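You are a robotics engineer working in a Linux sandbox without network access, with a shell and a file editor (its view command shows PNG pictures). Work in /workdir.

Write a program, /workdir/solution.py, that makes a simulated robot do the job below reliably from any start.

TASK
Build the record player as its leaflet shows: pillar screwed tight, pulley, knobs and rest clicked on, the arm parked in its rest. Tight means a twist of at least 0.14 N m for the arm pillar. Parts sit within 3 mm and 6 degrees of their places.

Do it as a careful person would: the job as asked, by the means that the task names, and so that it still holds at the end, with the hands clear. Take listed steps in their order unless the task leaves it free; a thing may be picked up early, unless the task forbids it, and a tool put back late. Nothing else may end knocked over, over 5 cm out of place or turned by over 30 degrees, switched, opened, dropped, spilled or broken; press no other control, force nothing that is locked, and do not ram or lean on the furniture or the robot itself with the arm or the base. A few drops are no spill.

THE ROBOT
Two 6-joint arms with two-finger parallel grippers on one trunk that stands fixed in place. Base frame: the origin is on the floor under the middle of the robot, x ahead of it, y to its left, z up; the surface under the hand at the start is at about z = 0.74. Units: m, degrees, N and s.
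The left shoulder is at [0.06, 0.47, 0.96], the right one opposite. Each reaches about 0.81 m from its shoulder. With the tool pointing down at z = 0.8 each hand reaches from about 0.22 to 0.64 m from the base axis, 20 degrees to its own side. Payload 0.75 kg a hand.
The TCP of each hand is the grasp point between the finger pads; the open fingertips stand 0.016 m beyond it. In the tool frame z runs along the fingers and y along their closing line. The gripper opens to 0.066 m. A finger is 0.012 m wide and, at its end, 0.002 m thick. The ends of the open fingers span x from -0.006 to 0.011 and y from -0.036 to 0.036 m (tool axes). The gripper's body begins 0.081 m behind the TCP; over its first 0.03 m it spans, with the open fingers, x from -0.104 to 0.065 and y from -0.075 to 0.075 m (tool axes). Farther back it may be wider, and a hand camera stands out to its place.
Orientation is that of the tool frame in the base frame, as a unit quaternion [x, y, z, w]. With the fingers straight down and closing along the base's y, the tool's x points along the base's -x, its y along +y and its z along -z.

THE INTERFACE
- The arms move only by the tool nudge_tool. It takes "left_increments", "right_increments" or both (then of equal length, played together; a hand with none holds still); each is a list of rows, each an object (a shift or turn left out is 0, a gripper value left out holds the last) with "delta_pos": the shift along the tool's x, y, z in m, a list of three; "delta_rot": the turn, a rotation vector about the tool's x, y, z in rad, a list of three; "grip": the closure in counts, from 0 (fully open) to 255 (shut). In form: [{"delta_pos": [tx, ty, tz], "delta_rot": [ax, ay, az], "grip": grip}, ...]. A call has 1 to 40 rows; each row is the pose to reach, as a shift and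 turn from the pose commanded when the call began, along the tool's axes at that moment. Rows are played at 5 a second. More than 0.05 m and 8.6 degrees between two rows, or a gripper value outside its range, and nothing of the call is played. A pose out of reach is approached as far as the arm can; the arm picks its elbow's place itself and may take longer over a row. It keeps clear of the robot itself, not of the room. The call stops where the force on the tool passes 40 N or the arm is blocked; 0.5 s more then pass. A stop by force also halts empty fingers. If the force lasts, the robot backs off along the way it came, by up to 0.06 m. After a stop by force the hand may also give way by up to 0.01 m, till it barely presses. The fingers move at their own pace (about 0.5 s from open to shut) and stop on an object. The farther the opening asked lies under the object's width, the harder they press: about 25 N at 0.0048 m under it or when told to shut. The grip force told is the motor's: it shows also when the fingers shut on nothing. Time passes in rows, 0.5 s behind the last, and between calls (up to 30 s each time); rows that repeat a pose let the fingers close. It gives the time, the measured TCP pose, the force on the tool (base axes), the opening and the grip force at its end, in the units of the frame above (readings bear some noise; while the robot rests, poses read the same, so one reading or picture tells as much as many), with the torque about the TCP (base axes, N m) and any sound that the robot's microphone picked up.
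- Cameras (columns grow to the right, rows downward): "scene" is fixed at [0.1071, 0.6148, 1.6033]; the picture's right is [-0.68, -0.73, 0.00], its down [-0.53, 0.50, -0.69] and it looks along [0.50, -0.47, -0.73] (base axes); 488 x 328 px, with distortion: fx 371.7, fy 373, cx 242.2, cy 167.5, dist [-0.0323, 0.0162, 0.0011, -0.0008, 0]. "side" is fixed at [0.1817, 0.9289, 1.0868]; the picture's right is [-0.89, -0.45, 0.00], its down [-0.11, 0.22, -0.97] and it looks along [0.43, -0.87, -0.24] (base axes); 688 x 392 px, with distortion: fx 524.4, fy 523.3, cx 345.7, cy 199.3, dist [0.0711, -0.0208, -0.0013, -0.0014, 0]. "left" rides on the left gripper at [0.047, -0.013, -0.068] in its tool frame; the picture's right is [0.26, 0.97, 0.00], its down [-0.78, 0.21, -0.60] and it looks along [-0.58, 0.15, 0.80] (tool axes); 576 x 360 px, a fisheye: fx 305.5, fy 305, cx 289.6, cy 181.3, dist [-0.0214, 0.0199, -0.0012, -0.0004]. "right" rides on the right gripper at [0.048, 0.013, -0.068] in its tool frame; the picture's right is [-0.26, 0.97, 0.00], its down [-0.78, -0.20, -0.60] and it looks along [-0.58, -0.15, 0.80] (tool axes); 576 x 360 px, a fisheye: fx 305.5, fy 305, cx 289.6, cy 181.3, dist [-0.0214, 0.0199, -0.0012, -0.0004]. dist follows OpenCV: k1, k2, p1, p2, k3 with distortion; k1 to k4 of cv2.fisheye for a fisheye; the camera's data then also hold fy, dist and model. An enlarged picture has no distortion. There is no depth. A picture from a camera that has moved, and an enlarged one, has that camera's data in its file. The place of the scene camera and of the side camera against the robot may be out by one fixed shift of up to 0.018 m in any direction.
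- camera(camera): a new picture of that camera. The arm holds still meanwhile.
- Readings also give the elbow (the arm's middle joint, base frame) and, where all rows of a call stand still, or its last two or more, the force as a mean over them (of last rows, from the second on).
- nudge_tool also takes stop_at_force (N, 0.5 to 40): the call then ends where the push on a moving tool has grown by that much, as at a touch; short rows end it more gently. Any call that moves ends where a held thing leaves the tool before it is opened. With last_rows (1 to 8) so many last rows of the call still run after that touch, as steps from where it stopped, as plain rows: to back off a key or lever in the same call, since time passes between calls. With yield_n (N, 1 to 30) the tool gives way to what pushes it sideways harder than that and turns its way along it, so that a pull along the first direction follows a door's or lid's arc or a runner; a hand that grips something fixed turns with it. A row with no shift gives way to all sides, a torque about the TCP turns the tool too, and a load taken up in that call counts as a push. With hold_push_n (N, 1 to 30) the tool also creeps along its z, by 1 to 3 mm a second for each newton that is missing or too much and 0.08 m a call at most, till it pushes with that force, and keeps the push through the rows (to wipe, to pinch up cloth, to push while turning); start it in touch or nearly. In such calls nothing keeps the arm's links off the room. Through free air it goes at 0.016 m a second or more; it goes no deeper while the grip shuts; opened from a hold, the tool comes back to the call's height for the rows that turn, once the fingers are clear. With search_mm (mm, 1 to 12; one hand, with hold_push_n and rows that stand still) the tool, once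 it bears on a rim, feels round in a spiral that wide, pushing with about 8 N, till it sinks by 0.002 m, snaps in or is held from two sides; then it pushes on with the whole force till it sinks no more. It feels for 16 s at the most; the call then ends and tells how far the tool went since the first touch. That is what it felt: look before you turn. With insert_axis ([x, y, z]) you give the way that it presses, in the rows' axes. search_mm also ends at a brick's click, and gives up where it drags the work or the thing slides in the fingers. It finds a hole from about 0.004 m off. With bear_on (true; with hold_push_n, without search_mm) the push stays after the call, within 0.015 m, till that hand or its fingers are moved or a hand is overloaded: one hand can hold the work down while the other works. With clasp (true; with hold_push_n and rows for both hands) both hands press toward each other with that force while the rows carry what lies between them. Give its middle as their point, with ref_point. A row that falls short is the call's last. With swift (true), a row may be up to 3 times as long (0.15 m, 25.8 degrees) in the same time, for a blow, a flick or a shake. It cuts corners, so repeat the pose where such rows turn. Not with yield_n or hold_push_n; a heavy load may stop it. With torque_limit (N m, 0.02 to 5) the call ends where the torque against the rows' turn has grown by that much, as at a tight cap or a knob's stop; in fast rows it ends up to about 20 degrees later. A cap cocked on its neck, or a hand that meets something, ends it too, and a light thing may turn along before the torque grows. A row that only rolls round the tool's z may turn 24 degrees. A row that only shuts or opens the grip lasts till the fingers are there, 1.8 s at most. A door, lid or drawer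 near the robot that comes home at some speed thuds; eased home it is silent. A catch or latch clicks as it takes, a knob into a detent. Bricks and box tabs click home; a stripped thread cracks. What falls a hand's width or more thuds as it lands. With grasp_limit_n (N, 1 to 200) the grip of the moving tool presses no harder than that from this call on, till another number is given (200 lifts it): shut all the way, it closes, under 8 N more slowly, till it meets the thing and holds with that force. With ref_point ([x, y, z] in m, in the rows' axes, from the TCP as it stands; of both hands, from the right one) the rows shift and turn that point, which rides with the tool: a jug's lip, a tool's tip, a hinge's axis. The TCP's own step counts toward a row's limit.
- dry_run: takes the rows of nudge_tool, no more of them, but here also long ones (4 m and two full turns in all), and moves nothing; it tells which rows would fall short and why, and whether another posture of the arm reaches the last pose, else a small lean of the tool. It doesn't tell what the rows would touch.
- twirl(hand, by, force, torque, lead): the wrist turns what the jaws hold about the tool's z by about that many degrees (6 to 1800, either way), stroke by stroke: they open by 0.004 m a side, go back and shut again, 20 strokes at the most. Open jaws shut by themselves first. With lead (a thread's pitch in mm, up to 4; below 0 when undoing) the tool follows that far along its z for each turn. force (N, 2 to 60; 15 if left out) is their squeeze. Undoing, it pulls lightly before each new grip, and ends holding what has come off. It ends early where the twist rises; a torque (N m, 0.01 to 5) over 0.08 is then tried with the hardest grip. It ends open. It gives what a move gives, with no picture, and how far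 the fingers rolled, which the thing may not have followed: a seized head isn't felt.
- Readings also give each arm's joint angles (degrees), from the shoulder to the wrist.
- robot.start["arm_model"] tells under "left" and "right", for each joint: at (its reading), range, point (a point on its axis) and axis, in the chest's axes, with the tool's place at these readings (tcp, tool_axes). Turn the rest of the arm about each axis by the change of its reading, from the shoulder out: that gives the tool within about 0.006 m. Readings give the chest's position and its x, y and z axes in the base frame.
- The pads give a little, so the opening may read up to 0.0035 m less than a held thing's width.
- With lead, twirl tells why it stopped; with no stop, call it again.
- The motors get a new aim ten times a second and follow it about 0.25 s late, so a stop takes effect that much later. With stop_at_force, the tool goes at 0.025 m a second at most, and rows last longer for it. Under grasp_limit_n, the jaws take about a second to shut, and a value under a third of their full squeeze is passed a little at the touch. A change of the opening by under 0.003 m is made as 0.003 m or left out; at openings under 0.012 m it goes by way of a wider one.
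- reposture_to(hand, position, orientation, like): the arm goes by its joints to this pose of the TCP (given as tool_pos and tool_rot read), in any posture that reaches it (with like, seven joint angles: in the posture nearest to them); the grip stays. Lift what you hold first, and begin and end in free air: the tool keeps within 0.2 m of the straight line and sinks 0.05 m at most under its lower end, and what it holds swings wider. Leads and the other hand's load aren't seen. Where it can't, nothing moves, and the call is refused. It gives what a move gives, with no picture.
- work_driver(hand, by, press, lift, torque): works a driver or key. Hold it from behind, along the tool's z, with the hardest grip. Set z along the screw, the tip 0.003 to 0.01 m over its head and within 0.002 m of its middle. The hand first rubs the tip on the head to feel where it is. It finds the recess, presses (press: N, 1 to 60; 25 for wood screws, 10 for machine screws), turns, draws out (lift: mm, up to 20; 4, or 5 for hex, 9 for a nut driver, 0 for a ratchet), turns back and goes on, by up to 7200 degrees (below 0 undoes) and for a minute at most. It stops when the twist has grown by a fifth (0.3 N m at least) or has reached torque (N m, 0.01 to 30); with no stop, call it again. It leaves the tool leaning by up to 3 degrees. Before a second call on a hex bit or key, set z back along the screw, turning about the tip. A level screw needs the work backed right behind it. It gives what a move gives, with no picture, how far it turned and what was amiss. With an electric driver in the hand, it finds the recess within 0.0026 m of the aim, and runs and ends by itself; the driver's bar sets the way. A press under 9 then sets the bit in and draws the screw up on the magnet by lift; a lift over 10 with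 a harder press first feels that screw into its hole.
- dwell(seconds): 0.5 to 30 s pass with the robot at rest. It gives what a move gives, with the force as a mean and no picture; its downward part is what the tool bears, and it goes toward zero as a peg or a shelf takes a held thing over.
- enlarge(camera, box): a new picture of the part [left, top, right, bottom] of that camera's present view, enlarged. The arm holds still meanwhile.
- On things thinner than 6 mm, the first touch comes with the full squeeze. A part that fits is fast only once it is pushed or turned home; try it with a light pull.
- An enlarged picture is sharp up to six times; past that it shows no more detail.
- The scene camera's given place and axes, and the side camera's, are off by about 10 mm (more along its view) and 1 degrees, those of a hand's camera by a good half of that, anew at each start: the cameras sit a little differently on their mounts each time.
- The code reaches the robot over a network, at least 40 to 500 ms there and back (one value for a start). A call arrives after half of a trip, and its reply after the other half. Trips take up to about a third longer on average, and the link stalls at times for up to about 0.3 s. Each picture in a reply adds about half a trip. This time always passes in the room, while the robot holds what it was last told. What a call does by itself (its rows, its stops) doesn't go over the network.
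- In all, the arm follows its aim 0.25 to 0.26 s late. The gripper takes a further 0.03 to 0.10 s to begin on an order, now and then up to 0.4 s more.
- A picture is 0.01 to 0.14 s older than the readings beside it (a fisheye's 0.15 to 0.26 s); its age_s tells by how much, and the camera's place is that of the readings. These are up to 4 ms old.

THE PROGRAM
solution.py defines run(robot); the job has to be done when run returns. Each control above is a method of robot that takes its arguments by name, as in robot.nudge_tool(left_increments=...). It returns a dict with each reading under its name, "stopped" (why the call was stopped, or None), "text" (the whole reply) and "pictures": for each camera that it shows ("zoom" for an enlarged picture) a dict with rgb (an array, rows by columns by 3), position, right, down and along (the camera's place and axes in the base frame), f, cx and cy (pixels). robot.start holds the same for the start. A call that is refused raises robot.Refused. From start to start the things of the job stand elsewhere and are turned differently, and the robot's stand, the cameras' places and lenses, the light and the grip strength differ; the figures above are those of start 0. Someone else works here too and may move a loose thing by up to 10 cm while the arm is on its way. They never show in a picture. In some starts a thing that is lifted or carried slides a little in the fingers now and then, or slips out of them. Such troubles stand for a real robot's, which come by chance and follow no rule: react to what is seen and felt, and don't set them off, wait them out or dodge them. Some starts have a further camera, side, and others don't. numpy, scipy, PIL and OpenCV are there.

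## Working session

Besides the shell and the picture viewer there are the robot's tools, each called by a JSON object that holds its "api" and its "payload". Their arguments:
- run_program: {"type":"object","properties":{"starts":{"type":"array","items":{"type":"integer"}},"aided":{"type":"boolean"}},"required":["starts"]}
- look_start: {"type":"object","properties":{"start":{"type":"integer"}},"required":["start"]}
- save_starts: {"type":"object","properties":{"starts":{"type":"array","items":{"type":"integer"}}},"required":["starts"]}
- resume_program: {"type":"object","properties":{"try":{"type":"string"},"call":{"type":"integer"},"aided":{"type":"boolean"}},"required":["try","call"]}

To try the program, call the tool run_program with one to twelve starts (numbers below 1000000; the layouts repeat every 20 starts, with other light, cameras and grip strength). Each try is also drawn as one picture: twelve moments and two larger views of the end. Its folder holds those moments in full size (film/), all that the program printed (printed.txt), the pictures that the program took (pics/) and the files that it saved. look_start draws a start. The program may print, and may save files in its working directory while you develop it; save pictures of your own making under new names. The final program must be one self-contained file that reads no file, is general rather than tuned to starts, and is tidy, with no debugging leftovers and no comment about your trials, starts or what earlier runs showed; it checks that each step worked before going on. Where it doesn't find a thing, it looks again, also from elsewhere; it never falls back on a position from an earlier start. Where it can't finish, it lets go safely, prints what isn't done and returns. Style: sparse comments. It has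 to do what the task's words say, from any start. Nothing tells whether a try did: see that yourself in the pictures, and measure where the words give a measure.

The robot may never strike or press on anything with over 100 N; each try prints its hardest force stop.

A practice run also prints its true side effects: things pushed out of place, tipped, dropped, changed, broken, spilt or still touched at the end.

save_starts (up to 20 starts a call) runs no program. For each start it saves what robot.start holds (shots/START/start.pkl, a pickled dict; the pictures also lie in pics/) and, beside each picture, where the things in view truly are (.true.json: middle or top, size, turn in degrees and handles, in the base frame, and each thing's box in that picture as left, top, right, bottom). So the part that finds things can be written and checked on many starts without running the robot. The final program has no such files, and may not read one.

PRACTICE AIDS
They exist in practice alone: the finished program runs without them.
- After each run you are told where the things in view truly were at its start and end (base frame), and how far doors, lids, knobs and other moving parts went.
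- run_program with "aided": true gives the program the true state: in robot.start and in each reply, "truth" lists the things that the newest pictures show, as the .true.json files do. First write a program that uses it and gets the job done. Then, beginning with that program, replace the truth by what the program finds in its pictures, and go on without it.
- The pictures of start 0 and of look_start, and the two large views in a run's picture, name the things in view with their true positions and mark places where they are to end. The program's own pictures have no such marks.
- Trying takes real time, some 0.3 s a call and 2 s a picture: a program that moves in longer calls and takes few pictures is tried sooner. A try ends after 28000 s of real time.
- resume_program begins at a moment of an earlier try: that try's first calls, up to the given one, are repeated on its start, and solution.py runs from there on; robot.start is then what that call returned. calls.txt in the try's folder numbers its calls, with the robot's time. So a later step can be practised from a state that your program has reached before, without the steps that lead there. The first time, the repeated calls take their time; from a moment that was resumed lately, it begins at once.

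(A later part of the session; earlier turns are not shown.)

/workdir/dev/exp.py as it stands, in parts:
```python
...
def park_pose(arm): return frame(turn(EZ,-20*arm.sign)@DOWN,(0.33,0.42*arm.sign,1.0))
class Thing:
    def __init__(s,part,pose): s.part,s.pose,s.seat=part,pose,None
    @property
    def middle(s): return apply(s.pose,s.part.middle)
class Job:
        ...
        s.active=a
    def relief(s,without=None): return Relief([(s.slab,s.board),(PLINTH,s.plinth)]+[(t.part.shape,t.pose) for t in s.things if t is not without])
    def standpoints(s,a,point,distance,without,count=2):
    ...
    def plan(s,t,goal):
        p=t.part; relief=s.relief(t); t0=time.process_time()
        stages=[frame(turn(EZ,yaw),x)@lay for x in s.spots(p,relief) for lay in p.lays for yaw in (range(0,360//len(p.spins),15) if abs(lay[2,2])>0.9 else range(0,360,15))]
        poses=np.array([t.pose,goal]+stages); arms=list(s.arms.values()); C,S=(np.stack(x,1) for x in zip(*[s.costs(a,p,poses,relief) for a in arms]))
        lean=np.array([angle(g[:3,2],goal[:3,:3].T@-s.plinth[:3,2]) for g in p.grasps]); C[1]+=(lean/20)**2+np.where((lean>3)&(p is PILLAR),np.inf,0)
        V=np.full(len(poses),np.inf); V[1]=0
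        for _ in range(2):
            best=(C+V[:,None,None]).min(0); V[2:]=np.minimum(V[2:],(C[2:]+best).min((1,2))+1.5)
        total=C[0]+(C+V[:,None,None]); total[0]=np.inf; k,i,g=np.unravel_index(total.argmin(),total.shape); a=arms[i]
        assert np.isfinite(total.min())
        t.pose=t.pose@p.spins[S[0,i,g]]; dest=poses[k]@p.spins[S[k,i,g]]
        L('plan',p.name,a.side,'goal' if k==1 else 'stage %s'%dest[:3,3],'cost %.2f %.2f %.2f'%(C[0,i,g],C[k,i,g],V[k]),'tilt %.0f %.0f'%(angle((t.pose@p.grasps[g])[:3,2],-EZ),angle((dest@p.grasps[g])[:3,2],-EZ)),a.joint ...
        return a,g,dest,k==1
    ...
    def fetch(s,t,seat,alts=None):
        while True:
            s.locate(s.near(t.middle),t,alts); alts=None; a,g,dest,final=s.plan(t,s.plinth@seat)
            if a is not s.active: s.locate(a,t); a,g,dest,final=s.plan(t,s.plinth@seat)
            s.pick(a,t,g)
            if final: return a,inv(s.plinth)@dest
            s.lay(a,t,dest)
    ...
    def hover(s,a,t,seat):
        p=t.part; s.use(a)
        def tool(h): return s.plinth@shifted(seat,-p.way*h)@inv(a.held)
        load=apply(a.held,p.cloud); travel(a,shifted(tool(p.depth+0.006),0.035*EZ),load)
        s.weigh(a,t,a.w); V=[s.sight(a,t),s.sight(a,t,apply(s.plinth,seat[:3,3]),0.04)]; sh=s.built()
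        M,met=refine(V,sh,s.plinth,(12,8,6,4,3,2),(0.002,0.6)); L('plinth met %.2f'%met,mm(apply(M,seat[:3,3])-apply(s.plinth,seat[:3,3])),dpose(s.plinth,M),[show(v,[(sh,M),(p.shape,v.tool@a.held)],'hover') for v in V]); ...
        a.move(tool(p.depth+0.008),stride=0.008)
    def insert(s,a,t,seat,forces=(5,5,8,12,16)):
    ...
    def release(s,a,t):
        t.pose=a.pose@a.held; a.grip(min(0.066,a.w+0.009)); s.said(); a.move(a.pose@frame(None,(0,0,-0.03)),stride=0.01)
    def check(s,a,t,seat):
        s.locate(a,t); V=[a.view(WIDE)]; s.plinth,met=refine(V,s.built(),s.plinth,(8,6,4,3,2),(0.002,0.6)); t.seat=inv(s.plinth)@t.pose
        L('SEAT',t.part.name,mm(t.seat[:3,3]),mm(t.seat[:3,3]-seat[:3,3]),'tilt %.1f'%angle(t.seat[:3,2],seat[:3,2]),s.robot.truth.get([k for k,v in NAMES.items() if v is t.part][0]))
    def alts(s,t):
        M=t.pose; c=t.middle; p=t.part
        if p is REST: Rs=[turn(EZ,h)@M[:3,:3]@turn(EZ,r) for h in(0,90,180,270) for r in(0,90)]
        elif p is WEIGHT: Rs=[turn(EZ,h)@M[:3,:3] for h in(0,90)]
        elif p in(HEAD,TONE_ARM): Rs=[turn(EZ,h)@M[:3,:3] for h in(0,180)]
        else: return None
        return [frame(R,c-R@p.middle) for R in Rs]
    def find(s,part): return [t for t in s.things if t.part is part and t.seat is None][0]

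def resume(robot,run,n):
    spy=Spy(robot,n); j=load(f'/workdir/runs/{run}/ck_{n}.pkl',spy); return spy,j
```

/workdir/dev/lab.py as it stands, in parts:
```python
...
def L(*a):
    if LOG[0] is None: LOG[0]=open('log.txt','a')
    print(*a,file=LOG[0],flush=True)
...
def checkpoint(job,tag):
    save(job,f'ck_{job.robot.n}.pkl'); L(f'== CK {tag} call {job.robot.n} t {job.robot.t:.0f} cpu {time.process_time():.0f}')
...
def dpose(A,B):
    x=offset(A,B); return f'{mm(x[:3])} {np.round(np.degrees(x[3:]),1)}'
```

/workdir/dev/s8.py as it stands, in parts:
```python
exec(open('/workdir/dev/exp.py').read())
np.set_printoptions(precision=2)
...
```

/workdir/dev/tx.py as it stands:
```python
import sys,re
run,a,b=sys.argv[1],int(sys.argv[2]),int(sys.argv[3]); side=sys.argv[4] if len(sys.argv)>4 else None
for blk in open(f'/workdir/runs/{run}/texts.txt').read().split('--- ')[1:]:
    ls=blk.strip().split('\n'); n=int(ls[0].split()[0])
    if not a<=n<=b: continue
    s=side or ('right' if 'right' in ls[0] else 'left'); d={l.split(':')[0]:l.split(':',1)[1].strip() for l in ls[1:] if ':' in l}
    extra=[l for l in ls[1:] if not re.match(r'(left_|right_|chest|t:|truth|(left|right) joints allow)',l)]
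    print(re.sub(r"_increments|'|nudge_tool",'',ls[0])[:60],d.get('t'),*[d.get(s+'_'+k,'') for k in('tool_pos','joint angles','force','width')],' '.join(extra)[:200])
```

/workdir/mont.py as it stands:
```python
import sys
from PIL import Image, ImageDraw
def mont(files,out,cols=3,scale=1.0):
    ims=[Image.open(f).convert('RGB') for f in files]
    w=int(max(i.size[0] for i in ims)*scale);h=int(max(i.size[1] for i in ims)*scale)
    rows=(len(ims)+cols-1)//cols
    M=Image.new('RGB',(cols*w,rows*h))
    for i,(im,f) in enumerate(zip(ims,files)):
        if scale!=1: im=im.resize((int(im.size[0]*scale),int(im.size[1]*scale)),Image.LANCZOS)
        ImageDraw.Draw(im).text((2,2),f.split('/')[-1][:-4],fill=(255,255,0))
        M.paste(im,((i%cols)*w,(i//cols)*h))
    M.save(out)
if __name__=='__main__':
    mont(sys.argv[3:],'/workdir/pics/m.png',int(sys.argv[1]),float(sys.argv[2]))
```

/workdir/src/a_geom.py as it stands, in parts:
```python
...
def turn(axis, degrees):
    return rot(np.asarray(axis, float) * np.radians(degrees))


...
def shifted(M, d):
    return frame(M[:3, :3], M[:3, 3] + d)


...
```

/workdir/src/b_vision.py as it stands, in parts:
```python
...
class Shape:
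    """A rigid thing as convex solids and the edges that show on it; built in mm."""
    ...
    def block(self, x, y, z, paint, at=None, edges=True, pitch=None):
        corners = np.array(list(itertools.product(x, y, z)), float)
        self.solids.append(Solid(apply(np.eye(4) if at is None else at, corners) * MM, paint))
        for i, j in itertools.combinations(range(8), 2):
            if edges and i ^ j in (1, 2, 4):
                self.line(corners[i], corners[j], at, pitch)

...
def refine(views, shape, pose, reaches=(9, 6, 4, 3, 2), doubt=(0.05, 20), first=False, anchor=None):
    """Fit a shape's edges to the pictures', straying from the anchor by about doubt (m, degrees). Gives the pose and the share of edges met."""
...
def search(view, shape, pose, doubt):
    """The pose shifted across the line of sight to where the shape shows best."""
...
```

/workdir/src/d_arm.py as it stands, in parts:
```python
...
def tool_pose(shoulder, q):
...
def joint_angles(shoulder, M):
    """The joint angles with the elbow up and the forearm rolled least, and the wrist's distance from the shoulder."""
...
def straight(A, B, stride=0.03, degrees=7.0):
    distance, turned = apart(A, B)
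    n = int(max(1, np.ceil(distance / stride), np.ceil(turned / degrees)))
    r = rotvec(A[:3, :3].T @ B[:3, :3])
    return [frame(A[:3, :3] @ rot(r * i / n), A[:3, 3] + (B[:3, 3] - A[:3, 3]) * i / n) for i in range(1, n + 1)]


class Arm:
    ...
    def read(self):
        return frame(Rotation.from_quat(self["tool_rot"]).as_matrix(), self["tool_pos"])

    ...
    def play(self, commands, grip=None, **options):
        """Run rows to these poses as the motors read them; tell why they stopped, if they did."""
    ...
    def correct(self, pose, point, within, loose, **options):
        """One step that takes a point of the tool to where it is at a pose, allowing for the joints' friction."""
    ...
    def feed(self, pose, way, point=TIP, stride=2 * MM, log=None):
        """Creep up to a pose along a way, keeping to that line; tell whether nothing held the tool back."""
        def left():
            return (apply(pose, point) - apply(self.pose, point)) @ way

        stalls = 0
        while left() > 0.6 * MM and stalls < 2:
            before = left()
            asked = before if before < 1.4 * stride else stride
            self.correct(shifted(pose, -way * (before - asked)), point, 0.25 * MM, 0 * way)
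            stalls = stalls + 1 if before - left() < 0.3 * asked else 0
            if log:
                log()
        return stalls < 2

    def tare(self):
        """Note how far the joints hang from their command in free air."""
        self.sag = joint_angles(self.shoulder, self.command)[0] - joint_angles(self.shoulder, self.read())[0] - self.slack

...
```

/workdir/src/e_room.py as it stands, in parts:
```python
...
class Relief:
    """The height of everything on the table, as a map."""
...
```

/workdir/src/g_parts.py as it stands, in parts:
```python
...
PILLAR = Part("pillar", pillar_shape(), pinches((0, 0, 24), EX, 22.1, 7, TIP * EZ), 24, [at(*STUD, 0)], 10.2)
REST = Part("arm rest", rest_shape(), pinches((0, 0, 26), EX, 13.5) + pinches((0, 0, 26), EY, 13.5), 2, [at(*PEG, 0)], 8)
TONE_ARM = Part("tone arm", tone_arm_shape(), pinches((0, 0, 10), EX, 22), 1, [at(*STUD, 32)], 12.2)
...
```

```bash
cd /workdir; cat runs/012_start0/log.txt; ls runs/012_start0
```

```text
locate pillar met 0.74 [-2.1  6.4  6.3] [ 0.1  0.9 -0. ] [0, 1]
plan pillar right stage [ 0.29 -0.16  0.74] cost 0.07 0.12 1.50 tilt 16 15 [13. 55. 57. -3. 52. -5.] [ 50.  24. 122.  20.  23. -62.] 0.1s
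pregrasp met 0.76 [-0.1 -0.6 -0.1] [-0.4 -0.5 -0. ] 2
at grasp None [-0.3 -0.4 -0. ] [ 0.2  0.  -0.1]
width 0.0211 0.0211 0.0221 24.9 [ 0.1  0.2 -0.2] [ 0.1  0.1 -0.1]
held met 0.72 [-0.3  0.6  0.1] [1.4 0.2 0. ] mid [ 2.1 -0.5 16.8] w 0.0211 3
  lay 3.5 [-0.6 -1.5  0.4]
  lay 2.2 [-1.5 -3.2  4.8]
  lay 1.8 [-3.  -5.6 12.6]
    right joints allow a turn about the tool's z of: [240.0, -110.0]
locate pillar met 0.67 [0.6 1.3 0.4] [-0.3  0.9  0. ] [4, 5]
plan pillar right goal cost 0.00 0.00 0.00 tilt 1 3 [ 55.  27. 114.  -4.  38.  -5.] [69. 33. 90. -7. 55.  3.] 0.1s
pregrasp met 0.80 [ 0.1 -0.3 -0.7] [ 0.1 -0.1  0. ] 6
at grasp None [-0.2 -0.4  0.6] [ 0.2 -0.1 -0.1]
width 0.0206 0.0206 0.0221 25.2 [-0.7  0.1  0.3] [-0.  -0.3 -0.1]
held met 0.76 [-0.4 -0.9  0.6] [-0.1  0.1 -0. ] mid [-0.1 -0.5 16.1] w 0.0206 7
held met 0.73 [-0.1 -0.  -0. ] [-0.1  0.1 -0. ] mid [-0.1 -0.6 16.2] w 0.0206 8
plinth met 0.61 [-2.  -0.2  1.7] [2.1 0.2 2.1] [0.3 0.3 0.2] [9, 10]
== CK hover call 390 t 646 cpu 3
hover rel [ 0.2 -0.3 17.3] [-0.1 -0.   0. ] F [ 0.7  1.8 -2.1] w 0.0206 call 399
  feed rel [-0.3 -1.7 17.4] [-0.5  0.  -0. ] F [0.3 1.4 1. ] w 0.0206 call 400
  feed rel [-0.6 -1.3 17.2] [-0.4  0.2  0.1] F [ 0.6  1.3 -0.2] w 0.0206 call 401
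  stir rel [ 1.6 -0.4 14.1] [-0.1  0.1  0.1] F [0.2 0.4 0.8] w 0.0206 call 402
  push 3  rel [ 0.8 -1.  11.9] [-0.4  0.2  0.1] F [ 1.  -0.5  0.9] w 0.0206 call 403
  push 3  rel [ 1.4 -0.   8.9] [0.1 0.3 0. ] F [-0.8 -0.7  0.2] w 0.0206 call 404
  push 3  rel [ 1.  -1.5  7.8] [-0.3  0.3  0. ] F [-0.6  0.6  8.2] w 0.0206 call 405
== CK on stud call 406 t 666 cpu 3
    fingers rolled: 690.0 | strokes: 5
twirled rel [-5.2  8.9  2.2] [  -0.5   -2.3 -151.9] F [ 0.3  2.1 -0.3] w 0.0655 call 407
== CK twirled call 407 t 730 cpu 3
    fingers rolled: 491.0 | strokes: 4
twirled rel [  2.4  -0.3 -14.1] [  -0.7   -1.7 -151. ] F [-0.9 -2.3 -1.4] w 0.066 call 408
== CK twirled call 408 t 799 cpu 3
    fingers rolled: 40.0 | strokes: 2 | stopped: the twist at the wrist rose to the torque asked for
twirled rel [ -0.7   0.8 -16. ] [-1.5  0.7 22.9] F [ 0.4 -1.2  0.2] w 0.0586 call 409
== CK twirled call 409 t 828 cpu 3
    right joints allow a turn about the tool's z of: [190.0, -150.0]
locate pillar met 0.78 [ 0.3  0.4 13.9] [ 1.1 -0.9 -0. ] [11, 12]
SEAT pillar [79.9 54.2 -0.6] [-0.4 -0.8 -0.6] tilt 0.4 [{'name': 'arm pillar', 'centre': [0.25, -0.045, 0.8], 'size': [0.027, 0.027, 0.032], 'yaw': 70.0, 'tilt': 3, 'foot_top_z': [0.784, 0.817]}]
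== CK done call 416 t 840 cpu 3
calls.txt
ck_390.pkl
ck_406.pkl
ck_407.pkl
ck_408.pkl
ck_409.pkl
ck_416.pkl
film
film.png
log.txt
pics
printed.txt
solution.py
texts.txt
v_000.jpg
v_001.jpg
v_002.jpg
v_003.jpg
v_004.jpg
v_005.jpg
v_006.jpg
v_007.jpg
v_008.jpg
v_009.jpg
v_010.jpg
v_011.jpg
v_012.jpg
```

```bash
cd /workdir; python dev/tx.py 012_start0 391 410 right; tail -32 runs/012_start0/texts.txt | head -5; awk '/^--- 407/,/^--- 408/' runs/012_start0/texts.txt | cut -c1-250
```

```text
391  {right: 2} 647.4 [0.2489, -0.0353, 0.8378] [69.3, 30.8, 0.0, 89.5, -7.8, 57.2, 3.2] [-1.0, 1.4, 0.6] 0.0206 
392  {right: 1} 648.3 [0.2456, -0.0361, 0.8325] [69.6, 31.2, 0.0, 89.8, -7.7, 57.0, 3.6] [0.3, 0.2, 0.8] 0.0206 
393  {right: 1} 649.2 [0.2445, -0.0375, 0.8307] [69.5, 31.4, 0.0, 89.8, -7.4, 57.3, 3.5] [-0.6, -1.2, 0.8] 0.0206 
394  {right: 1} 650.1 [0.2457, -0.0382, 0.8308] [69.6, 31.5, 0.0, 89.8, -7.9, 57.4, 3.3] [-1.2, -1.6, -0.9] 0.0206 
395  {right: 1} 651.0 [0.2458, -0.0372, 0.831] [69.6, 31.5, 0.0, 89.7, -7.9, 57.3, 3.5] [-0.8, -1.4, -1.5] 0.0206 
396  {right: 1} 651.9 [0.2454, -0.0368, 0.8311] [69.4, 31.5, 0.0, 89.7, -7.3, 57.3, 3.5] [0.3, 0.3, -0.8] 0.0206 
397  {right: 1} 652.8 [0.2468, -0.0369, 0.8317] [69.4, 31.4, 0.0, 89.7, -7.7, 57.2, 3.5] [0.5, 0.2, -2.8] 0.0206 
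398  {right: 1} 653.7 [0.2467, -0.0378, 0.8319] [69.5, 31.4, 0.0, 89.6, -7.9, 57.5, 3.3] [-0.6, -1.5, -1.2] 0.0206 
399  {right: 1} 654.6 [0.2459, -0.0364, 0.8322] [69.5, 31.4, 0.0, 89.6, -7.6, 57.3, 3.3] [0.7, 1.8, -2.1] 0.0206 
400  {right: 1} 655.6 [0.2464, -0.0353, 0.8323] [69.5, 31.4, 0.0, 89.6, -7.6, 56.8, 3.4] [0.3, 1.4, 1.0] 0.0206 
401  {right: 1} 656.5 [0.2466, -0.0356, 0.8322] [69.5, 31.4, 0.0, 89.6, -7.7, 56.8, 3.4] [0.6, 1.3, -0.2] 0.0206 
402  {right: 20} 661.2 [0.2446, -0.0362, 0.8289] [69.7, 31.7, 0.0, 89.8, -7.7, 56.7, 3.6] [0.2, 0.4, 0.8] 0.0206 
403  {right: 3} 662.5 [0.2454, -0.0358, 0.8268] [69.6, 31.8, 0.0, 90.0, -7.9, 56.1, 3.6] [1.0, -0.5, 0.9] 0.0206 
404  {right: 2} 663.6 [0.2449, -0.0365, 0.8238] [69.6, 32.2, 0.0, 90.0, -7.9, 56.1, 3.7] [-0.8, -0.7, 0.2] 0.0206 
405  {right: 2} 664.7 [0.2454, -0.0353, 0.8227] [69.6, 32.3, 0.0, 90.1, -8.0, 55.6, 3.9] [-0.6, 0.6, 8.2] 0.0206 
406  {right: 4} 666.2 [0.2455, -0.0353, 0.8228] [69.7, 32.3, 0.0, 90.0, -8.0, 55.7, 3.9] [-0.1, -0.6, -1.2] 0.0206 
407 twirl {hand: right, by: 720, lead: 1.25, torque: 0.2} 730.0 [0.2514, -0.0474, 0.8178] [68.2, 30.7, 0.0, 94.1, -7.6, 51.7, 154.2] [0.3, 2.1, -0.3] 0.0655 fingers rolled: 690.0 strokes: 5
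408 twirl {hand: right, by: 720, lead: 1.25, torque: 0.2} 799.1 [0.2456, -0.0372, 0.8009] [69.5, 33.8, 0.0, 92.3, -8.1, 50.8, 155.1] [-0.9, -2.3, -1.4] 0.066 fingers rolled: 491.0 strokes: 4
409 twirl {hand: right, by: 720, lead: 1.25, torque: 0.2} 828.3 [0.2474, -0.0391, 0.7992] [69.1, 33.8, 0.0, 92.8, -8.0, 50.2, -19.3] [0.4, -1.2, 0.2] 0.0586 fingers rolled: 40.0 strokes: 2 stopped: the twist at the wrist rose to the torque asked for
410  {right: 1} 829.4 [0.2475, -0.0391, 0.7993] [69.1, 33.8, 0.0, 92.8, -8.0, 50.2, -19.3] [-0.1, -1.6, -0.8] 0.0314 
right joints allow a turn about the tool's z of: [90.0, -250.0]
chest position: [-0.0001, -0.0, 0.96]
chest axes: [[1.0, 0.0, 0.0], [0.0, 1.0, 0.0], [0.0, 0.0, 1.0]]
--- 413 enlarge {'camera': 'right', 'box': [212, 20, 365, 173]}
3.27 times; it has an f, cx and cy of its own
--- 407 twirl {'hand': 'right', 'by': 720, 'lead': 1.25, 'torque': 0.2}
t: 730.0
left_tool_pos: [0.3275, 0.4305, 0.9986]
left_tool_rot: [0.167, 0.985, 0.032, -0.011]
left_force: [-0.4, -0.6, -1.0]
left_mean force: [-0.09, 0.19, 0.02]
left_torque: [0.04, 0.01, 0.01]
left_width: 0.066
left_gripper_force: 0.1
left_joint angles: [11.1, -14.5, 0.0, 117.5, -3.8, 78.3, -7.4]
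left_elbow: [0.043, 0.473, 1.2647]
right_tool_pos: [0.2514, -0.0474, 0.8178]
right_tool_rot: [0.652, 0.756, 0.047, 0.039]
right_force: [0.3, 2.1, -0.3]
right_mean force: [0.69, 2.53, 0.24]
right_torque: [-0.03, -0.04, 0.01]
right_width: 0.0655
right_gripper_force: 0.1
right_joint angles: [68.2, 30.7, 0.0, 94.1, -7.6, 51.7, 154.2]
right_elbow: [0.1361, -0.28, 1.187]
chest position: [-0.0001, -0.0, 0.96]
chest axes: [[1.0, 0.0, 0.0], [0.0, 1.0, 0.0], [0.0, 0.0, 1.0]]
fingers rolled: 690.0
strokes: 5
--- 408 twirl {'hand': 'right', 'by': 720, 'lead': 1.25, 'torque': 0.2}
```

```bash
cd /workdir; python - <<'E'
p='src/d_arm.py'; s=open(p).read()
old=s[s.index("        stalls = 0\n"):s.index("    def tare(")]
new='''        for _ in range(int(left() / stride) + 8):
            if left() < 0.6 * MM:
                return True
            asked = left() if left() < 1.4 * stride else stride
            self.correct(shifted(pose, -way * (left() - asked)), point, 0.25 * MM, 0 * way)
            if log:
                log()
            if -self["force"] @ way > 5:
                break
        return False

'''
s=s.replace(old,new); open(p,'w').write(s)
p='dev/exp.py'; s=open(p).read()
s=s.replace("for h in(0,90,180,270) for r in(0,90)]","for h in range(0,360,15) for r in(0,90)]")
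open(p,'w').write(s)
E
cat > solution.py <<'E'
exec(open('/workdir/dev/exp.py').read())
def run(robot):
    robot,j=resume(robot,'012_start0',416)
    for part in(REST,TONE_ARM,WEIGHT,HEAD):
        t=j.find(part); a,seat=j.fetch(t,part.seats[0],j.alts(t)); j.hover(a,t,seat); checkpoint(j,'hover')
        j.insert(a,t,seat); j.release(a,t); j.check(a,t,seat); checkpoint(j,'done')
E
```

```text
(no output)
```

{"api": "resume_program", "payload": {"try": "012_start0", "call": 416, "aided": true}}

```text
start 0: the program crashed; ended at 830 s after 4 calls; force stops 0; side effects: none; picture: runs/013_start0/film.png
truly, at the start (base frame, m): player plinth middle [0.576, 0.053, 0.779], turned -174.0 degrees; idler wheel middle [0.507, 0.289, 0.755], turned 61.0 degrees; turntable platter middle [0.64, 0.3, 0.77], turned -90.0 degrees; tone arm middle [0.643, -0.248, 0.764], turned 100.0 degrees; balance weight middle [0.615, -0.31, 0.762], turned -90.0 degrees; pickup head middle [0.421, -0.281, 0.759], turned -164.0 degrees; motor pulley middle [0.452, 0.328, 0.757], turned 115.0 degrees; arm pillar middle [0.665, -0.347, 0.766], turned 151.0 degrees; arm rest middle [0.643, -0.398, 0.755], turned -90.0 degrees; control knob middle [0.462, 0.385, 0.758], turned -155.0 degrees; control knob middle [0.503, 0.463, 0.758], turned 14.0 degrees; green work board middle [0.585, 0.04, 0.754], turned -90.0 degrees
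truly, at the end (base frame, m): player plinth middle [0.337, 0.003, 0.775], turned 173.0 degrees; turntable platter middle [0.374, -0.007, 0.812], turned -144.0 degrees; tone arm middle [0.642, -0.249, 0.764], turned 100.0 degrees; balance weight middle [0.614, -0.31, 0.762], turned -90.0 degrees; pickup head middle [0.42, -0.281, 0.759], turned -164.0 degrees; arm pillar middle [0.25, -0.042, 0.8], turned 85.0 degrees; arm rest middle [0.642, -0.4, 0.754], turned -90.0 degrees; control knob middle [0.451, 0.059, 0.807], turned -180.0 degrees; control knob middle [0.316, 0.082, 0.795], turned -50.0 degrees
Traceback (most recent call last):
  File "solution.py", line 5, in run
    t=j.find(part); a,seat=j.fetch(t,part.seats[0],j.alts(t)); j.hover(a,t,seat); checkpoint(j,'hover')
                           ~~~~~~~^^^^^^^^^^^^^^^^^^^^^^^^^^^
  File "<string>", line 89, in fetch
  File "<string>", line 82, in plan
AssertionError
```

```bash
cd /workdir; cat runs/013_start0/log.txt; python mont.py 2 1.0 runs/013_start0/v_000.jpg runs/013_start0/v_001.jpg
```

```text
locate arm rest met 0.56 [ 30.9 -19.8 -63.8] [-1.5 -3.6 87.1] [0, 1]
```

View /workdir/pics/m.png

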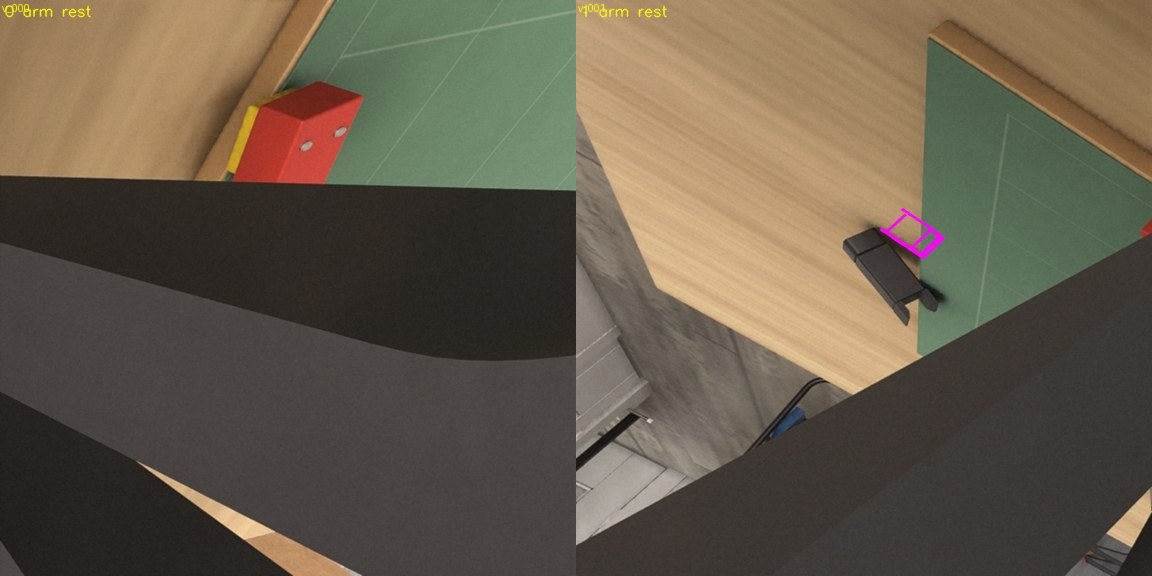

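```bash
cd /workdir; python dev/tx.py 013_start0 400 430 right; python - <<'E'
p='dev/exp.py'; s=open(p).read()
s=s.replace("; return spy,j\n","""
    R=j.arms['left'].readings; old={k:a.read() for k,a in j.arms.items()}; R.update(spy.dwell(seconds=0.5))
    for k,a in j.arms.items():
        L('resync',k,dpose(old[k],a.read())); a.command=a.read()@inv(old[k])@a.command
    return spy,j
""")
open(p,'w').write(s)
E
```

```text
417  {right: 27} 823.4 [0.1177, -0.1843, 0.899] [88.1, -0.8, 0.0, 125.0, -15.8, 61.5, 175.1] [0.5, 2.6, -0.1] 0.066 right hand out of reach, approached as far as the arm can: row 10 (row 10: joint 6 at its end (1 is at the shoulder); short by 0.023 m and 6.0 degrees)
418 enlarge {camera: right, box: [480, 97, 576, 193]} None     2.66 times; it has an f, cx and cy of its own
419  {right: 27} 829.8 [0.0815, -0.2073, 0.8931] [101.7, -2.2, 0.0, 130.6, -24.7, 63.3, 58.2] [-0.3, 0.0, 1.4] 0.066 
420 enlarge {camera: right, box: [40, 140, 136, 236]} None     3.49 times; it has an f, cx and cy of its own
```

{"api": "resume_program", "payload": {"try": "012_start0", "call": 416, "aided": true}}

```text
start 0: the program crashed; ended at 880 s after 36 calls; force stops 0; side effects: player rest is still touched; picture: runs/014_start0/film.png
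truly, at the start (base frame, m): player plinth middle [0.576, 0.053, 0.779], turned -174.0 degrees; idler wheel middle [0.507, 0.289, 0.755], turned 61.0 degrees; turntable platter middle [0.64, 0.3, 0.77], turned -90.0 degrees; tone arm middle [0.643, -0.248, 0.764], turned 100.0 degrees; balance weight middle [0.615, -0.31, 0.762], turned -90.0 degrees; pickup head middle [0.421, -0.281, 0.759], turned -164.0 degrees; motor pulley middle [0.452, 0.328, 0.757], turned 115.0 degrees; arm pillar middle [0.665, -0.347, 0.766], turned 151.0 degrees; arm rest middle [0.643, -0.398, 0.755], turned -90.0 degrees; control knob middle [0.462, 0.385, 0.758], turned -155.0 degrees; control knob middle [0.503, 0.463, 0.758], turned 14.0 degrees; green work board middle [0.585, 0.04, 0.754], turned -90.0 degrees
truly, at the end (base frame, m): player plinth middle [0.337, 0.003, 0.775], turned 173.0 degrees; turntable platter middle [0.374, -0.007, 0.812], turned -144.0 degrees; tone arm middle [0.642, -0.249, 0.764], turned 100.0 degrees; balance weight middle [0.614, -0.31, 0.762], turned -90.0 degrees; pickup head middle [0.42, -0.281, 0.759], turned -164.0 degrees; arm pillar middle [0.25, -0.042, 0.8], turned 85.0 degrees; arm rest middle [0.26, 0.03, 0.878], turned 174.0 degrees; control knob middle [0.451, 0.059, 0.807], turned -180.0 degrees; control knob middle [0.316, 0.082, 0.795], turned -50.0 degrees; green work board middle [0.584, 0.04, 0.754], turned -90.0 degrees
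Traceback (most recent call last):
  File "solution.py", line 6, in run
    j.insert(a,t,seat); j.release(a,t); j.check(a,t,seat); checkpoint(j,'done')
    ~~~~~~~~^^^^^^^^^^
  File "<string>", line 155, in insert
  File "/workdir/src/d_arm.py", line 154, in settle
    stopped = stopped or self.correct(pose, point, within, loose, **options)
                         ~~~~~~~~~~~~^^^^^^^^^^^^^^^^^^^^^^^^^^^^^^^^^^^^^^^
  File "/workdir/src/d_arm.py", line 148, in correct
    return self.play([tool_pose(self.shoulder, joint_angles(self.shoulder, self.command)[0] + change)], **options)
           ~~~~~~~~~^^^^^^^^^^^^^^^^^^^^^^^^^^^^^^^^^^^^^^^^^^^^^^^^^^^^^^^^^^^^^^^^^^^^^^^^^^^^^^^^^^^^^^^^^^^^^^
  File "/workdir/src/d_arm.py", line 123, in play
    stopped = self.call("nudge_tool", **{f"{self.side}_increments": rows}, **options)["stopped"]
              ~~~~~~~~~^^^^^^^^^^^^^^^^^^^^^^^^^^^^^^^^^^^^^^^^^^^^^^^^^^^^^^^^^^^^^^
  File "/workdir/src/d_arm.py", line 111, in call
    reply = getattr(self.robot, control)(**options)
  File "<string>", line 29, in f
Refused: row 1 steps farther than a row can; nothing moved
```

```bash
cd /workdir; cat runs/014_start0/log.txt; python dev/tx.py 014_start0 436 460 right; python mont.py 4 0.62 runs/014_start0/v_00*.jpg
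```

```text
resync left [-0.2  0.1  0.3] [-0.  0. -0.]
resync right [-36.2  21.5 -34.3] [ 18.5  -3.4 105.5]
locate arm rest met 0.72 [29.3 -2.6 27.6] [-64.8 -66.2  37.9] [0, 1]
plan arm rest right goal cost 1.38 10.70 0.00 tilt 11 64 [ 12.  66.  36. -15.  79. 111.] [ 91.  56.  70. -69.  77. -54.] 0.2s
pregrasp met 0.86 [-2.6 -0.4  0.2] [0.1 0.7 2.1] 2
at grasp None [ 0.3 -0.1 -0.5] [ 0.2 -0.1 -0. ]
width 0.0132 0.0132 0.0135 24.9 [ 0.8 -0.8 -1. ] [ 0.3 -0.2 -0.2]
held met 0.79 [ 1.8 -1.6  0.5] [-0.9  0.7  0. ] mid [-0.3 -0.4 12.4] w 0.013 3
held met 0.79 [ 0.3  0.4 -0.6] [0.4 0.2 0.7] mid [-1.1 -0.2 12.5] w 0.013 4
plinth met 0.57 [ 0.7  1.2 -2.1] [-0.6 -1.9 -2.5] [ 0.1 -0.3  0.5] [5, 6]
== CK hover call 450 t 879 cpu 4
   REFUSED nudge_tool row 1 steps farther than a row can; nothing moved
436  {right: 1} 858.5 [0.6457, -0.3962, 0.768] [11.6, 69.6, 0.0, 29.4, -13.2, 84.1, 108.5] [-3.4, -0.8, 1.7] 0.0259 
437  {right: 1} 859.3 [0.6433, -0.3965, 0.7663] [11.7, 69.6, 0.0, 29.6, -13.4, 84.3, 108.5] [0.3, -0.4, 2.0] 0.0259 
438  {right: 1} 860.2 [0.6451, -0.3957, 0.7665] [11.7, 69.6, 0.0, 29.6, -13.4, 84.0, 108.4] [1.4, 0.1, 0.5] 0.0259 
439  {right: 1} 861.3 [0.6439, -0.3945, 0.7697] [11.8, 69.6, 0.0, 29.1, -13.3, 84.8, 108.4] [-3.3, -0.9, -0.5] 0.0259 
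440  {right: 1} 862.2 [0.6444, -0.3948, 0.7683] [11.8, 69.4, 0.0, 29.8, -13.3, 84.1, 108.4] [0.8, 0.5, 10.4] 0.0266 
441  {right: 1} 863.3 [0.6438, -0.3942, 0.7687] [11.9, 69.3, 0.0, 29.9, -13.4, 84.3, 108.3] [0.9, 0.9, 10.3] 0.0132 
442  {right: 1} 864.2 [0.6438, -0.3942, 0.7687] [11.9, 69.3, 0.0, 29.9, -13.4, 84.2, 108.4] [0.7, 1.0, 9.7] 0.0132 
443  {right: 5} 865.9 [0.6389, -0.3945, 0.7812] [11.9, 68.6, 0.0, 28.8, -13.2, 87.5, 107.8] [7.2, 1.6, -1.2] 0.013 
444 enlarge {camera: right, box: [193, 31, 414, 253]} None     2.25 times; it has an f, cx and cy of its own
445  {right: 40} 875.0 [0.2856, 0.0273, 0.9117] [84.4, 46.6, 0.0, 66.6, -62.3, 84.1, -53.7] [0.3, 6.1, -1.6] 0.013 
446  {right: 7} 876.7 [0.2387, 0.0474, 0.8887] [90.3, 48.0, 0.0, 70.9, -67.0, 80.7, -62.7] [0.1, 1.0, 0.9] 0.013 right hand out of reach, approached as far as the arm can: row 5 (row 5: the arm would meet the robot's body; short by 0.017 m and 0.0 degrees)
447 enlarge {camera: right, box: [187, 36, 412, 261]} None     2.22 times; it has an f, cx and cy of its own
448 enlarge {camera: right, box: [118, 0, 458, 310]} None     1.29 times; it has an f, cx and cy of its own
449 enlarge {camera: right, box: [263, 168, 401, 306]} None     3.74 times; it has an f, cx and cy of its own
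450  {right: 6} 878.7 [0.2387, 0.0473, 0.8875] [90.3, 48.0, 0.0, 71.0, -67.0, 80.6, -62.6] [-0.3, 0.6, 1.2] 0.013 right hand out of reach, approached as far as the arm can: row 1 (row 1: the arm would meet the robot's body; short by 0.006 m and 0.0 degrees)
451  {right: 2} 879.8 [0.2388, 0.0472, 0.8871] [90.3, 48.0, 0.0, 71.1, -67.0, 80.5, -62.6] [-0.3, 0.4, 0.5] 0.013 
```

View /workdir/pics/m.png

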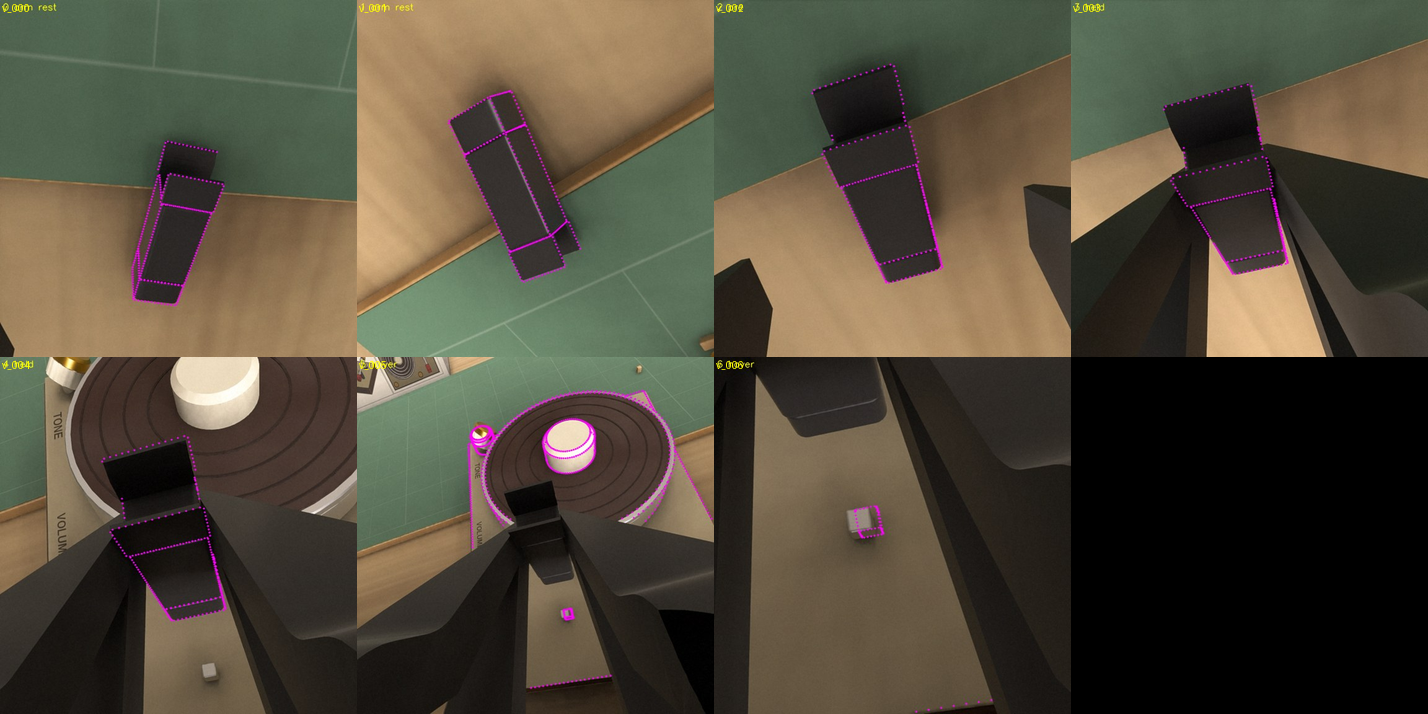

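```bash
cd /workdir; cat dev/s6.py; python dev/s6.py; ls runs/014_start0/film; python -c "
from PIL import Image
im=Image.open('runs/014_start0/film.png'); print(im.size)"
```

```text
exec(open('/workdir/dev/exp.py').read())
S={'L':np.array([0.06,0.47]),'R':np.array([0.06,-0.47])}
def d(p):
    l,r=[norm(np.array(p[:2])-s) for s in S.values()]; return '%2.0f/%2.0f'%(l*100,r*100)
print('     motor idler  k0    k1   bear  stud  peg  head  wght | pull  idl   knob  knob  plat  pill  rest  arm   wgt   head')
for i in range(20):
    T=layout(i); t=[t for t in T if t['name']=='player plinth'][0]; P=frame(turn(EZ,t['yaw']),t['centre'])
    F=[MOTOR,IDLER_PIN,*KNOB_SHAFTS,BEARING,STUD,PEG,(80,-67),(80,75)]
    print('%2d'%i,' '.join(d(apply(P,np.r_[f,0]*MM)) for f in F),'|',' '.join(d(t['centre']) for n in NAMES for t in T if t['name']==n))
     motor idler  k0    k1   bear  stud  peg  head  wght | pull  idl   knob  knob  plat  pill  rest  arm   wgt   head
 0 73/78 75/76 70/86 59/76 70/76 65/64 59/69 56/72 67/63 | 42/89 48/88 41/94 44/103 60/96 102/62 105/59 92/62 96/58 83/41
 1 77/63 79/61 73/72 63/62 73/61 70/49 64/55 60/59 72/48 | 45/89 39/87 44/76 54/98 58/88 97/50 85/68 96/69 104/55 90/39
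 2 81/69 83/68 77/77 67/67 78/67 75/55 68/59 65/63 76/53 | 81/53 58/78 46/84 53/63 60/95 91/33 87/41 98/65 104/56 105/50
 3 66/71 68/73 57/68 67/57 67/68 79/64 74/58 71/54 80/66 | 57/99 52/75 54/64 39/92 62/90 94/59 89/57 92/42 101/54 89/71
 4 77/72 80/72 69/76 66/63 75/69 79/57 71/57 66/58 81/57 | 47/78 57/100 38/85 51/71 64/89 89/46 82/40 97/60 104/56 88/40
 5 60/64 58/66 68/57 73/69 63/66 65/79 71/76 75/74 63/80 | 47/100 48/80 42/98 50/95 64/97 87/47 92/52 92/46 99/60 86/64
 6 41/70 39/73 46/60 55/66 44/70 51/80 55/73 58/69 50/81 | 40/99 38/108 54/116 32/87 53/102 73/69 91/61 72/87 85/57 85/46
 7 74/72 76/71 68/79 60/68 71/70 70/57 63/61 59/63 72/56 | 49/63 34/93 40/83 41/72 56/87 89/46 82/38 94/59 97/52 104/59
 8 59/55 57/57 66/45 73/54 62/55 66/67 72/61 75/58 65/68 | 65/76 45/76 38/95 45/101 60/91 96/52 85/42 92/68 97/56 88/41
 9 49/64 47/66 54/53 63/60 52/64 58/74 63/68 66/64 57/76 | 42/97 50/108 37/100 43/105 56/97 97/66 87/67 86/43 92/56 71/53
10 59/71 61/73 49/69 60/57 60/68 72/62 67/57 64/54 73/64 | 67/78 39/96 36/89 49/75 54/95 90/43 86/34 89/58 94/50 77/43
11 55/78 58/80 46/76 55/64 56/75 68/69 62/64 59/61 69/70 | 64/86 42/72 40/90 38/83 52/101 68/84 59/54 71/47 89/55 82/72
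12 79/66 77/67 83/57 93/69 82/67 89/80 93/76 96/74 88/81 | 48/93 37/92 48/74 42/86 63/87 105/58 107/52 94/57 100/48 83/40
13 76/72 78/71 74/82 62/73 73/71 67/59 62/66 59/69 68/58 | 49/100 43/88 49/72 43/100 62/92 88/56 82/44 98/69 100/57 85/51
14 65/60 63/62 70/50 79/60 68/61 73/73 78/68 81/65 72/74 | 38/92 48/72 46/99 44/81 58/92 97/68 92/68 107/62 97/53 98/46
15 67/85 69/87 57/82 64/71 67/81 78/77 72/71 68/68 79/78 | 38/99 44/79 41/84 54/107 57/96 89/54 91/61 79/63 94/57 81/41
16 56/76 58/78 46/74 55/62 56/73 68/67 63/61 60/59 69/68 | 38/81 37/99 43/70 33/86 52/101 78/66 74/63 79/49 90/53 90/43
17 80/64 78/66 86/57 94/69 83/66 89/79 94/76 97/74 87/80 | 49/72 43/80 37/92 47/85 62/88 60/70 65/54 71/49 100/51 82/40
18 65/67 67/69 56/64 67/53 66/64 78/60 74/54 71/50 80/62 | 63/50 33/95 43/73 50/72 57/89 52/61 105/50 89/48 97/51 104/46
19 73/60 75/58 68/68 60/59 70/58 68/46 62/52 58/55 70/45 | 44/71 53/100 40/96 40/84 57/89 75/36 84/51 105/62 97/52 82/47
00_820s.png
01_820s.png
02_820s.png
03_863s.png
04_863s.png
05_863s.png
06_863s.png
07_863s.png
08_863s.png
09_880s.png
10_880s.png
11_880s.png
(1280, 1000)
```

View /workdir/runs/014_start0/film.png

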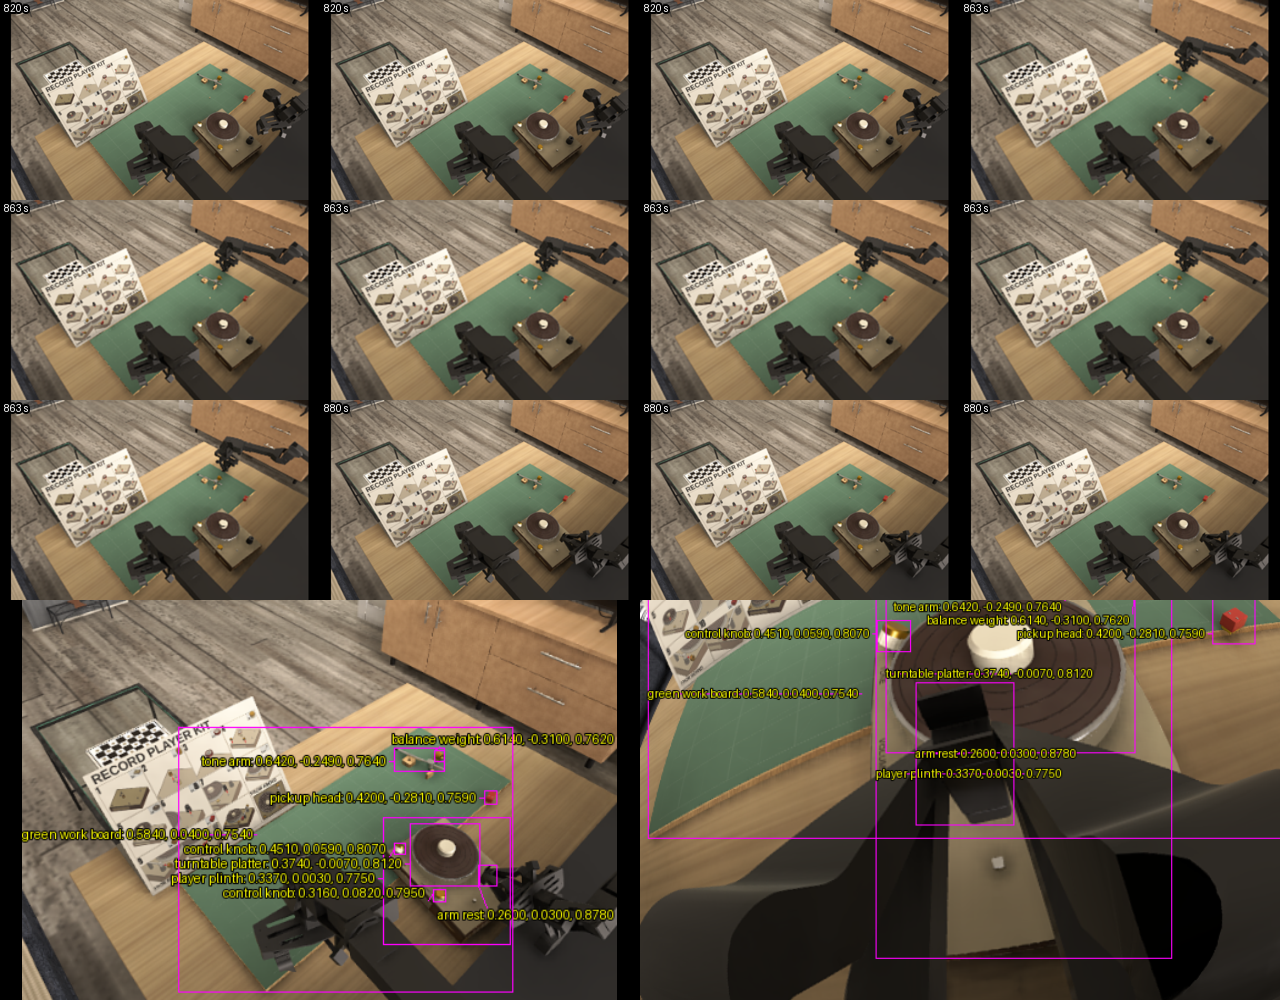

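```bash
cd /workdir; python - <<'E'
p='src/g_parts.py'; s=open(p).read()
s=s.replace("2, [at(*PEG, 0)], 8)","2, [at(*PEG, 0)], 8, lays=(np.eye(3), turn(EX, 90), turn(EY, 90)))")
open(p,'w').write(s)
p='src/d_arm.py'; s=open(p).read()
s=s.replace("""        return self.play([tool_pose(self.shoulder, joint_angles(self.shoulder, self.command)[0] + change)], **options)""","""        return self.play(straight(self.command, tool_pose(self.shoulder, joint_angles(self.shoulder, self.command)[0] + change.clip(-3, 3))), **options)""")
open(p,'w').write(s)
p='dev/exp.py'; s=open(p).read()
s=s.replace("return Relief([(s.slab,s.board),","return Relief([(STAND,np.eye(4)),(s.slab,s.board),")
s=s.replace("class Thing:","STAND=Shape(); STAND.block((-100,205),(-650,650),(700,890),'black')\nclass Thing:")
s=s.replace("for _ in range(2):\n            best=","for _ in range(3):\n            best=")
s=s.replace("C[1]+=(lean/20)**2","C[1]+=(lean/30)**2")
s=s.replace("M,met=refine(V,sh,s.plinth,(12,8,6,4,3,2),(0.002,0.6)); L('plinth met","M,met=refine(V,sh,search(V[1],sh,s.plinth,0.005),(8,6,4,3,2),(0.002,0.6)); L('plinth met")
open(p,'w').write(s)
E
```

```text
(no output)
```

{"api": "resume_program", "payload": {"try": "012_start0", "call": 416, "aided": true}}

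```text
start 0: the program crashed; ended at 835 s after 5 calls; force stops 0; side effects: none; picture: runs/015_start0/film.png
truly, at the start (base frame, m): player plinth middle [0.576, 0.053, 0.779], turned -174.0 degrees; idler wheel middle [0.507, 0.289, 0.755], turned 61.0 degrees; turntable platter middle [0.64, 0.3, 0.77], turned -90.0 degrees; tone arm middle [0.643, -0.248, 0.764], turned 100.0 degrees; balance weight middle [0.615, -0.31, 0.762], turned -90.0 degrees; pickup head middle [0.421, -0.281, 0.759], turned -164.0 degrees; motor pulley middle [0.452, 0.328, 0.757], turned 115.0 degrees; arm pillar middle [0.665, -0.347, 0.766], turned 151.0 degrees; arm rest middle [0.643, -0.398, 0.755], turned -90.0 degrees; control knob middle [0.462, 0.385, 0.758], turned -155.0 degrees; control knob middle [0.503, 0.463, 0.758], turned 14.0 degrees; green work board middle [0.585, 0.04, 0.754], turned -90.0 degrees
truly, at the end (base frame, m): player plinth middle [0.337, 0.003, 0.775], turned 173.0 degrees; turntable platter middle [0.374, -0.007, 0.812], turned -144.0 degrees; tone arm middle [0.642, -0.249, 0.764], turned 100.0 degrees; balance weight middle [0.614, -0.31, 0.762], turned -90.0 degrees; pickup head middle [0.42, -0.281, 0.759], turned -164.0 degrees; arm pillar middle [0.25, -0.042, 0.8], turned 85.0 degrees; arm rest middle [0.642, -0.4, 0.754], turned -90.0 degrees; control knob middle [0.451, 0.059, 0.807], turned -180.0 degrees; control knob middle [0.316, 0.082, 0.795], turned -50.0 degrees
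Traceback (most recent call last):
  File "solution.py", line 5, in run
    t=j.find(part); a,seat=j.fetch(t,part.seats[0],j.alts(t)); j.hover(a,t,seat); checkpoint(j,'hover')
                           ~~~~~~~^^^^^^^^^^^^^^^^^^^^^^^^^^^
  File "<string>", line 90, in fetch
  File "<string>", line 83, in plan
AssertionError
```

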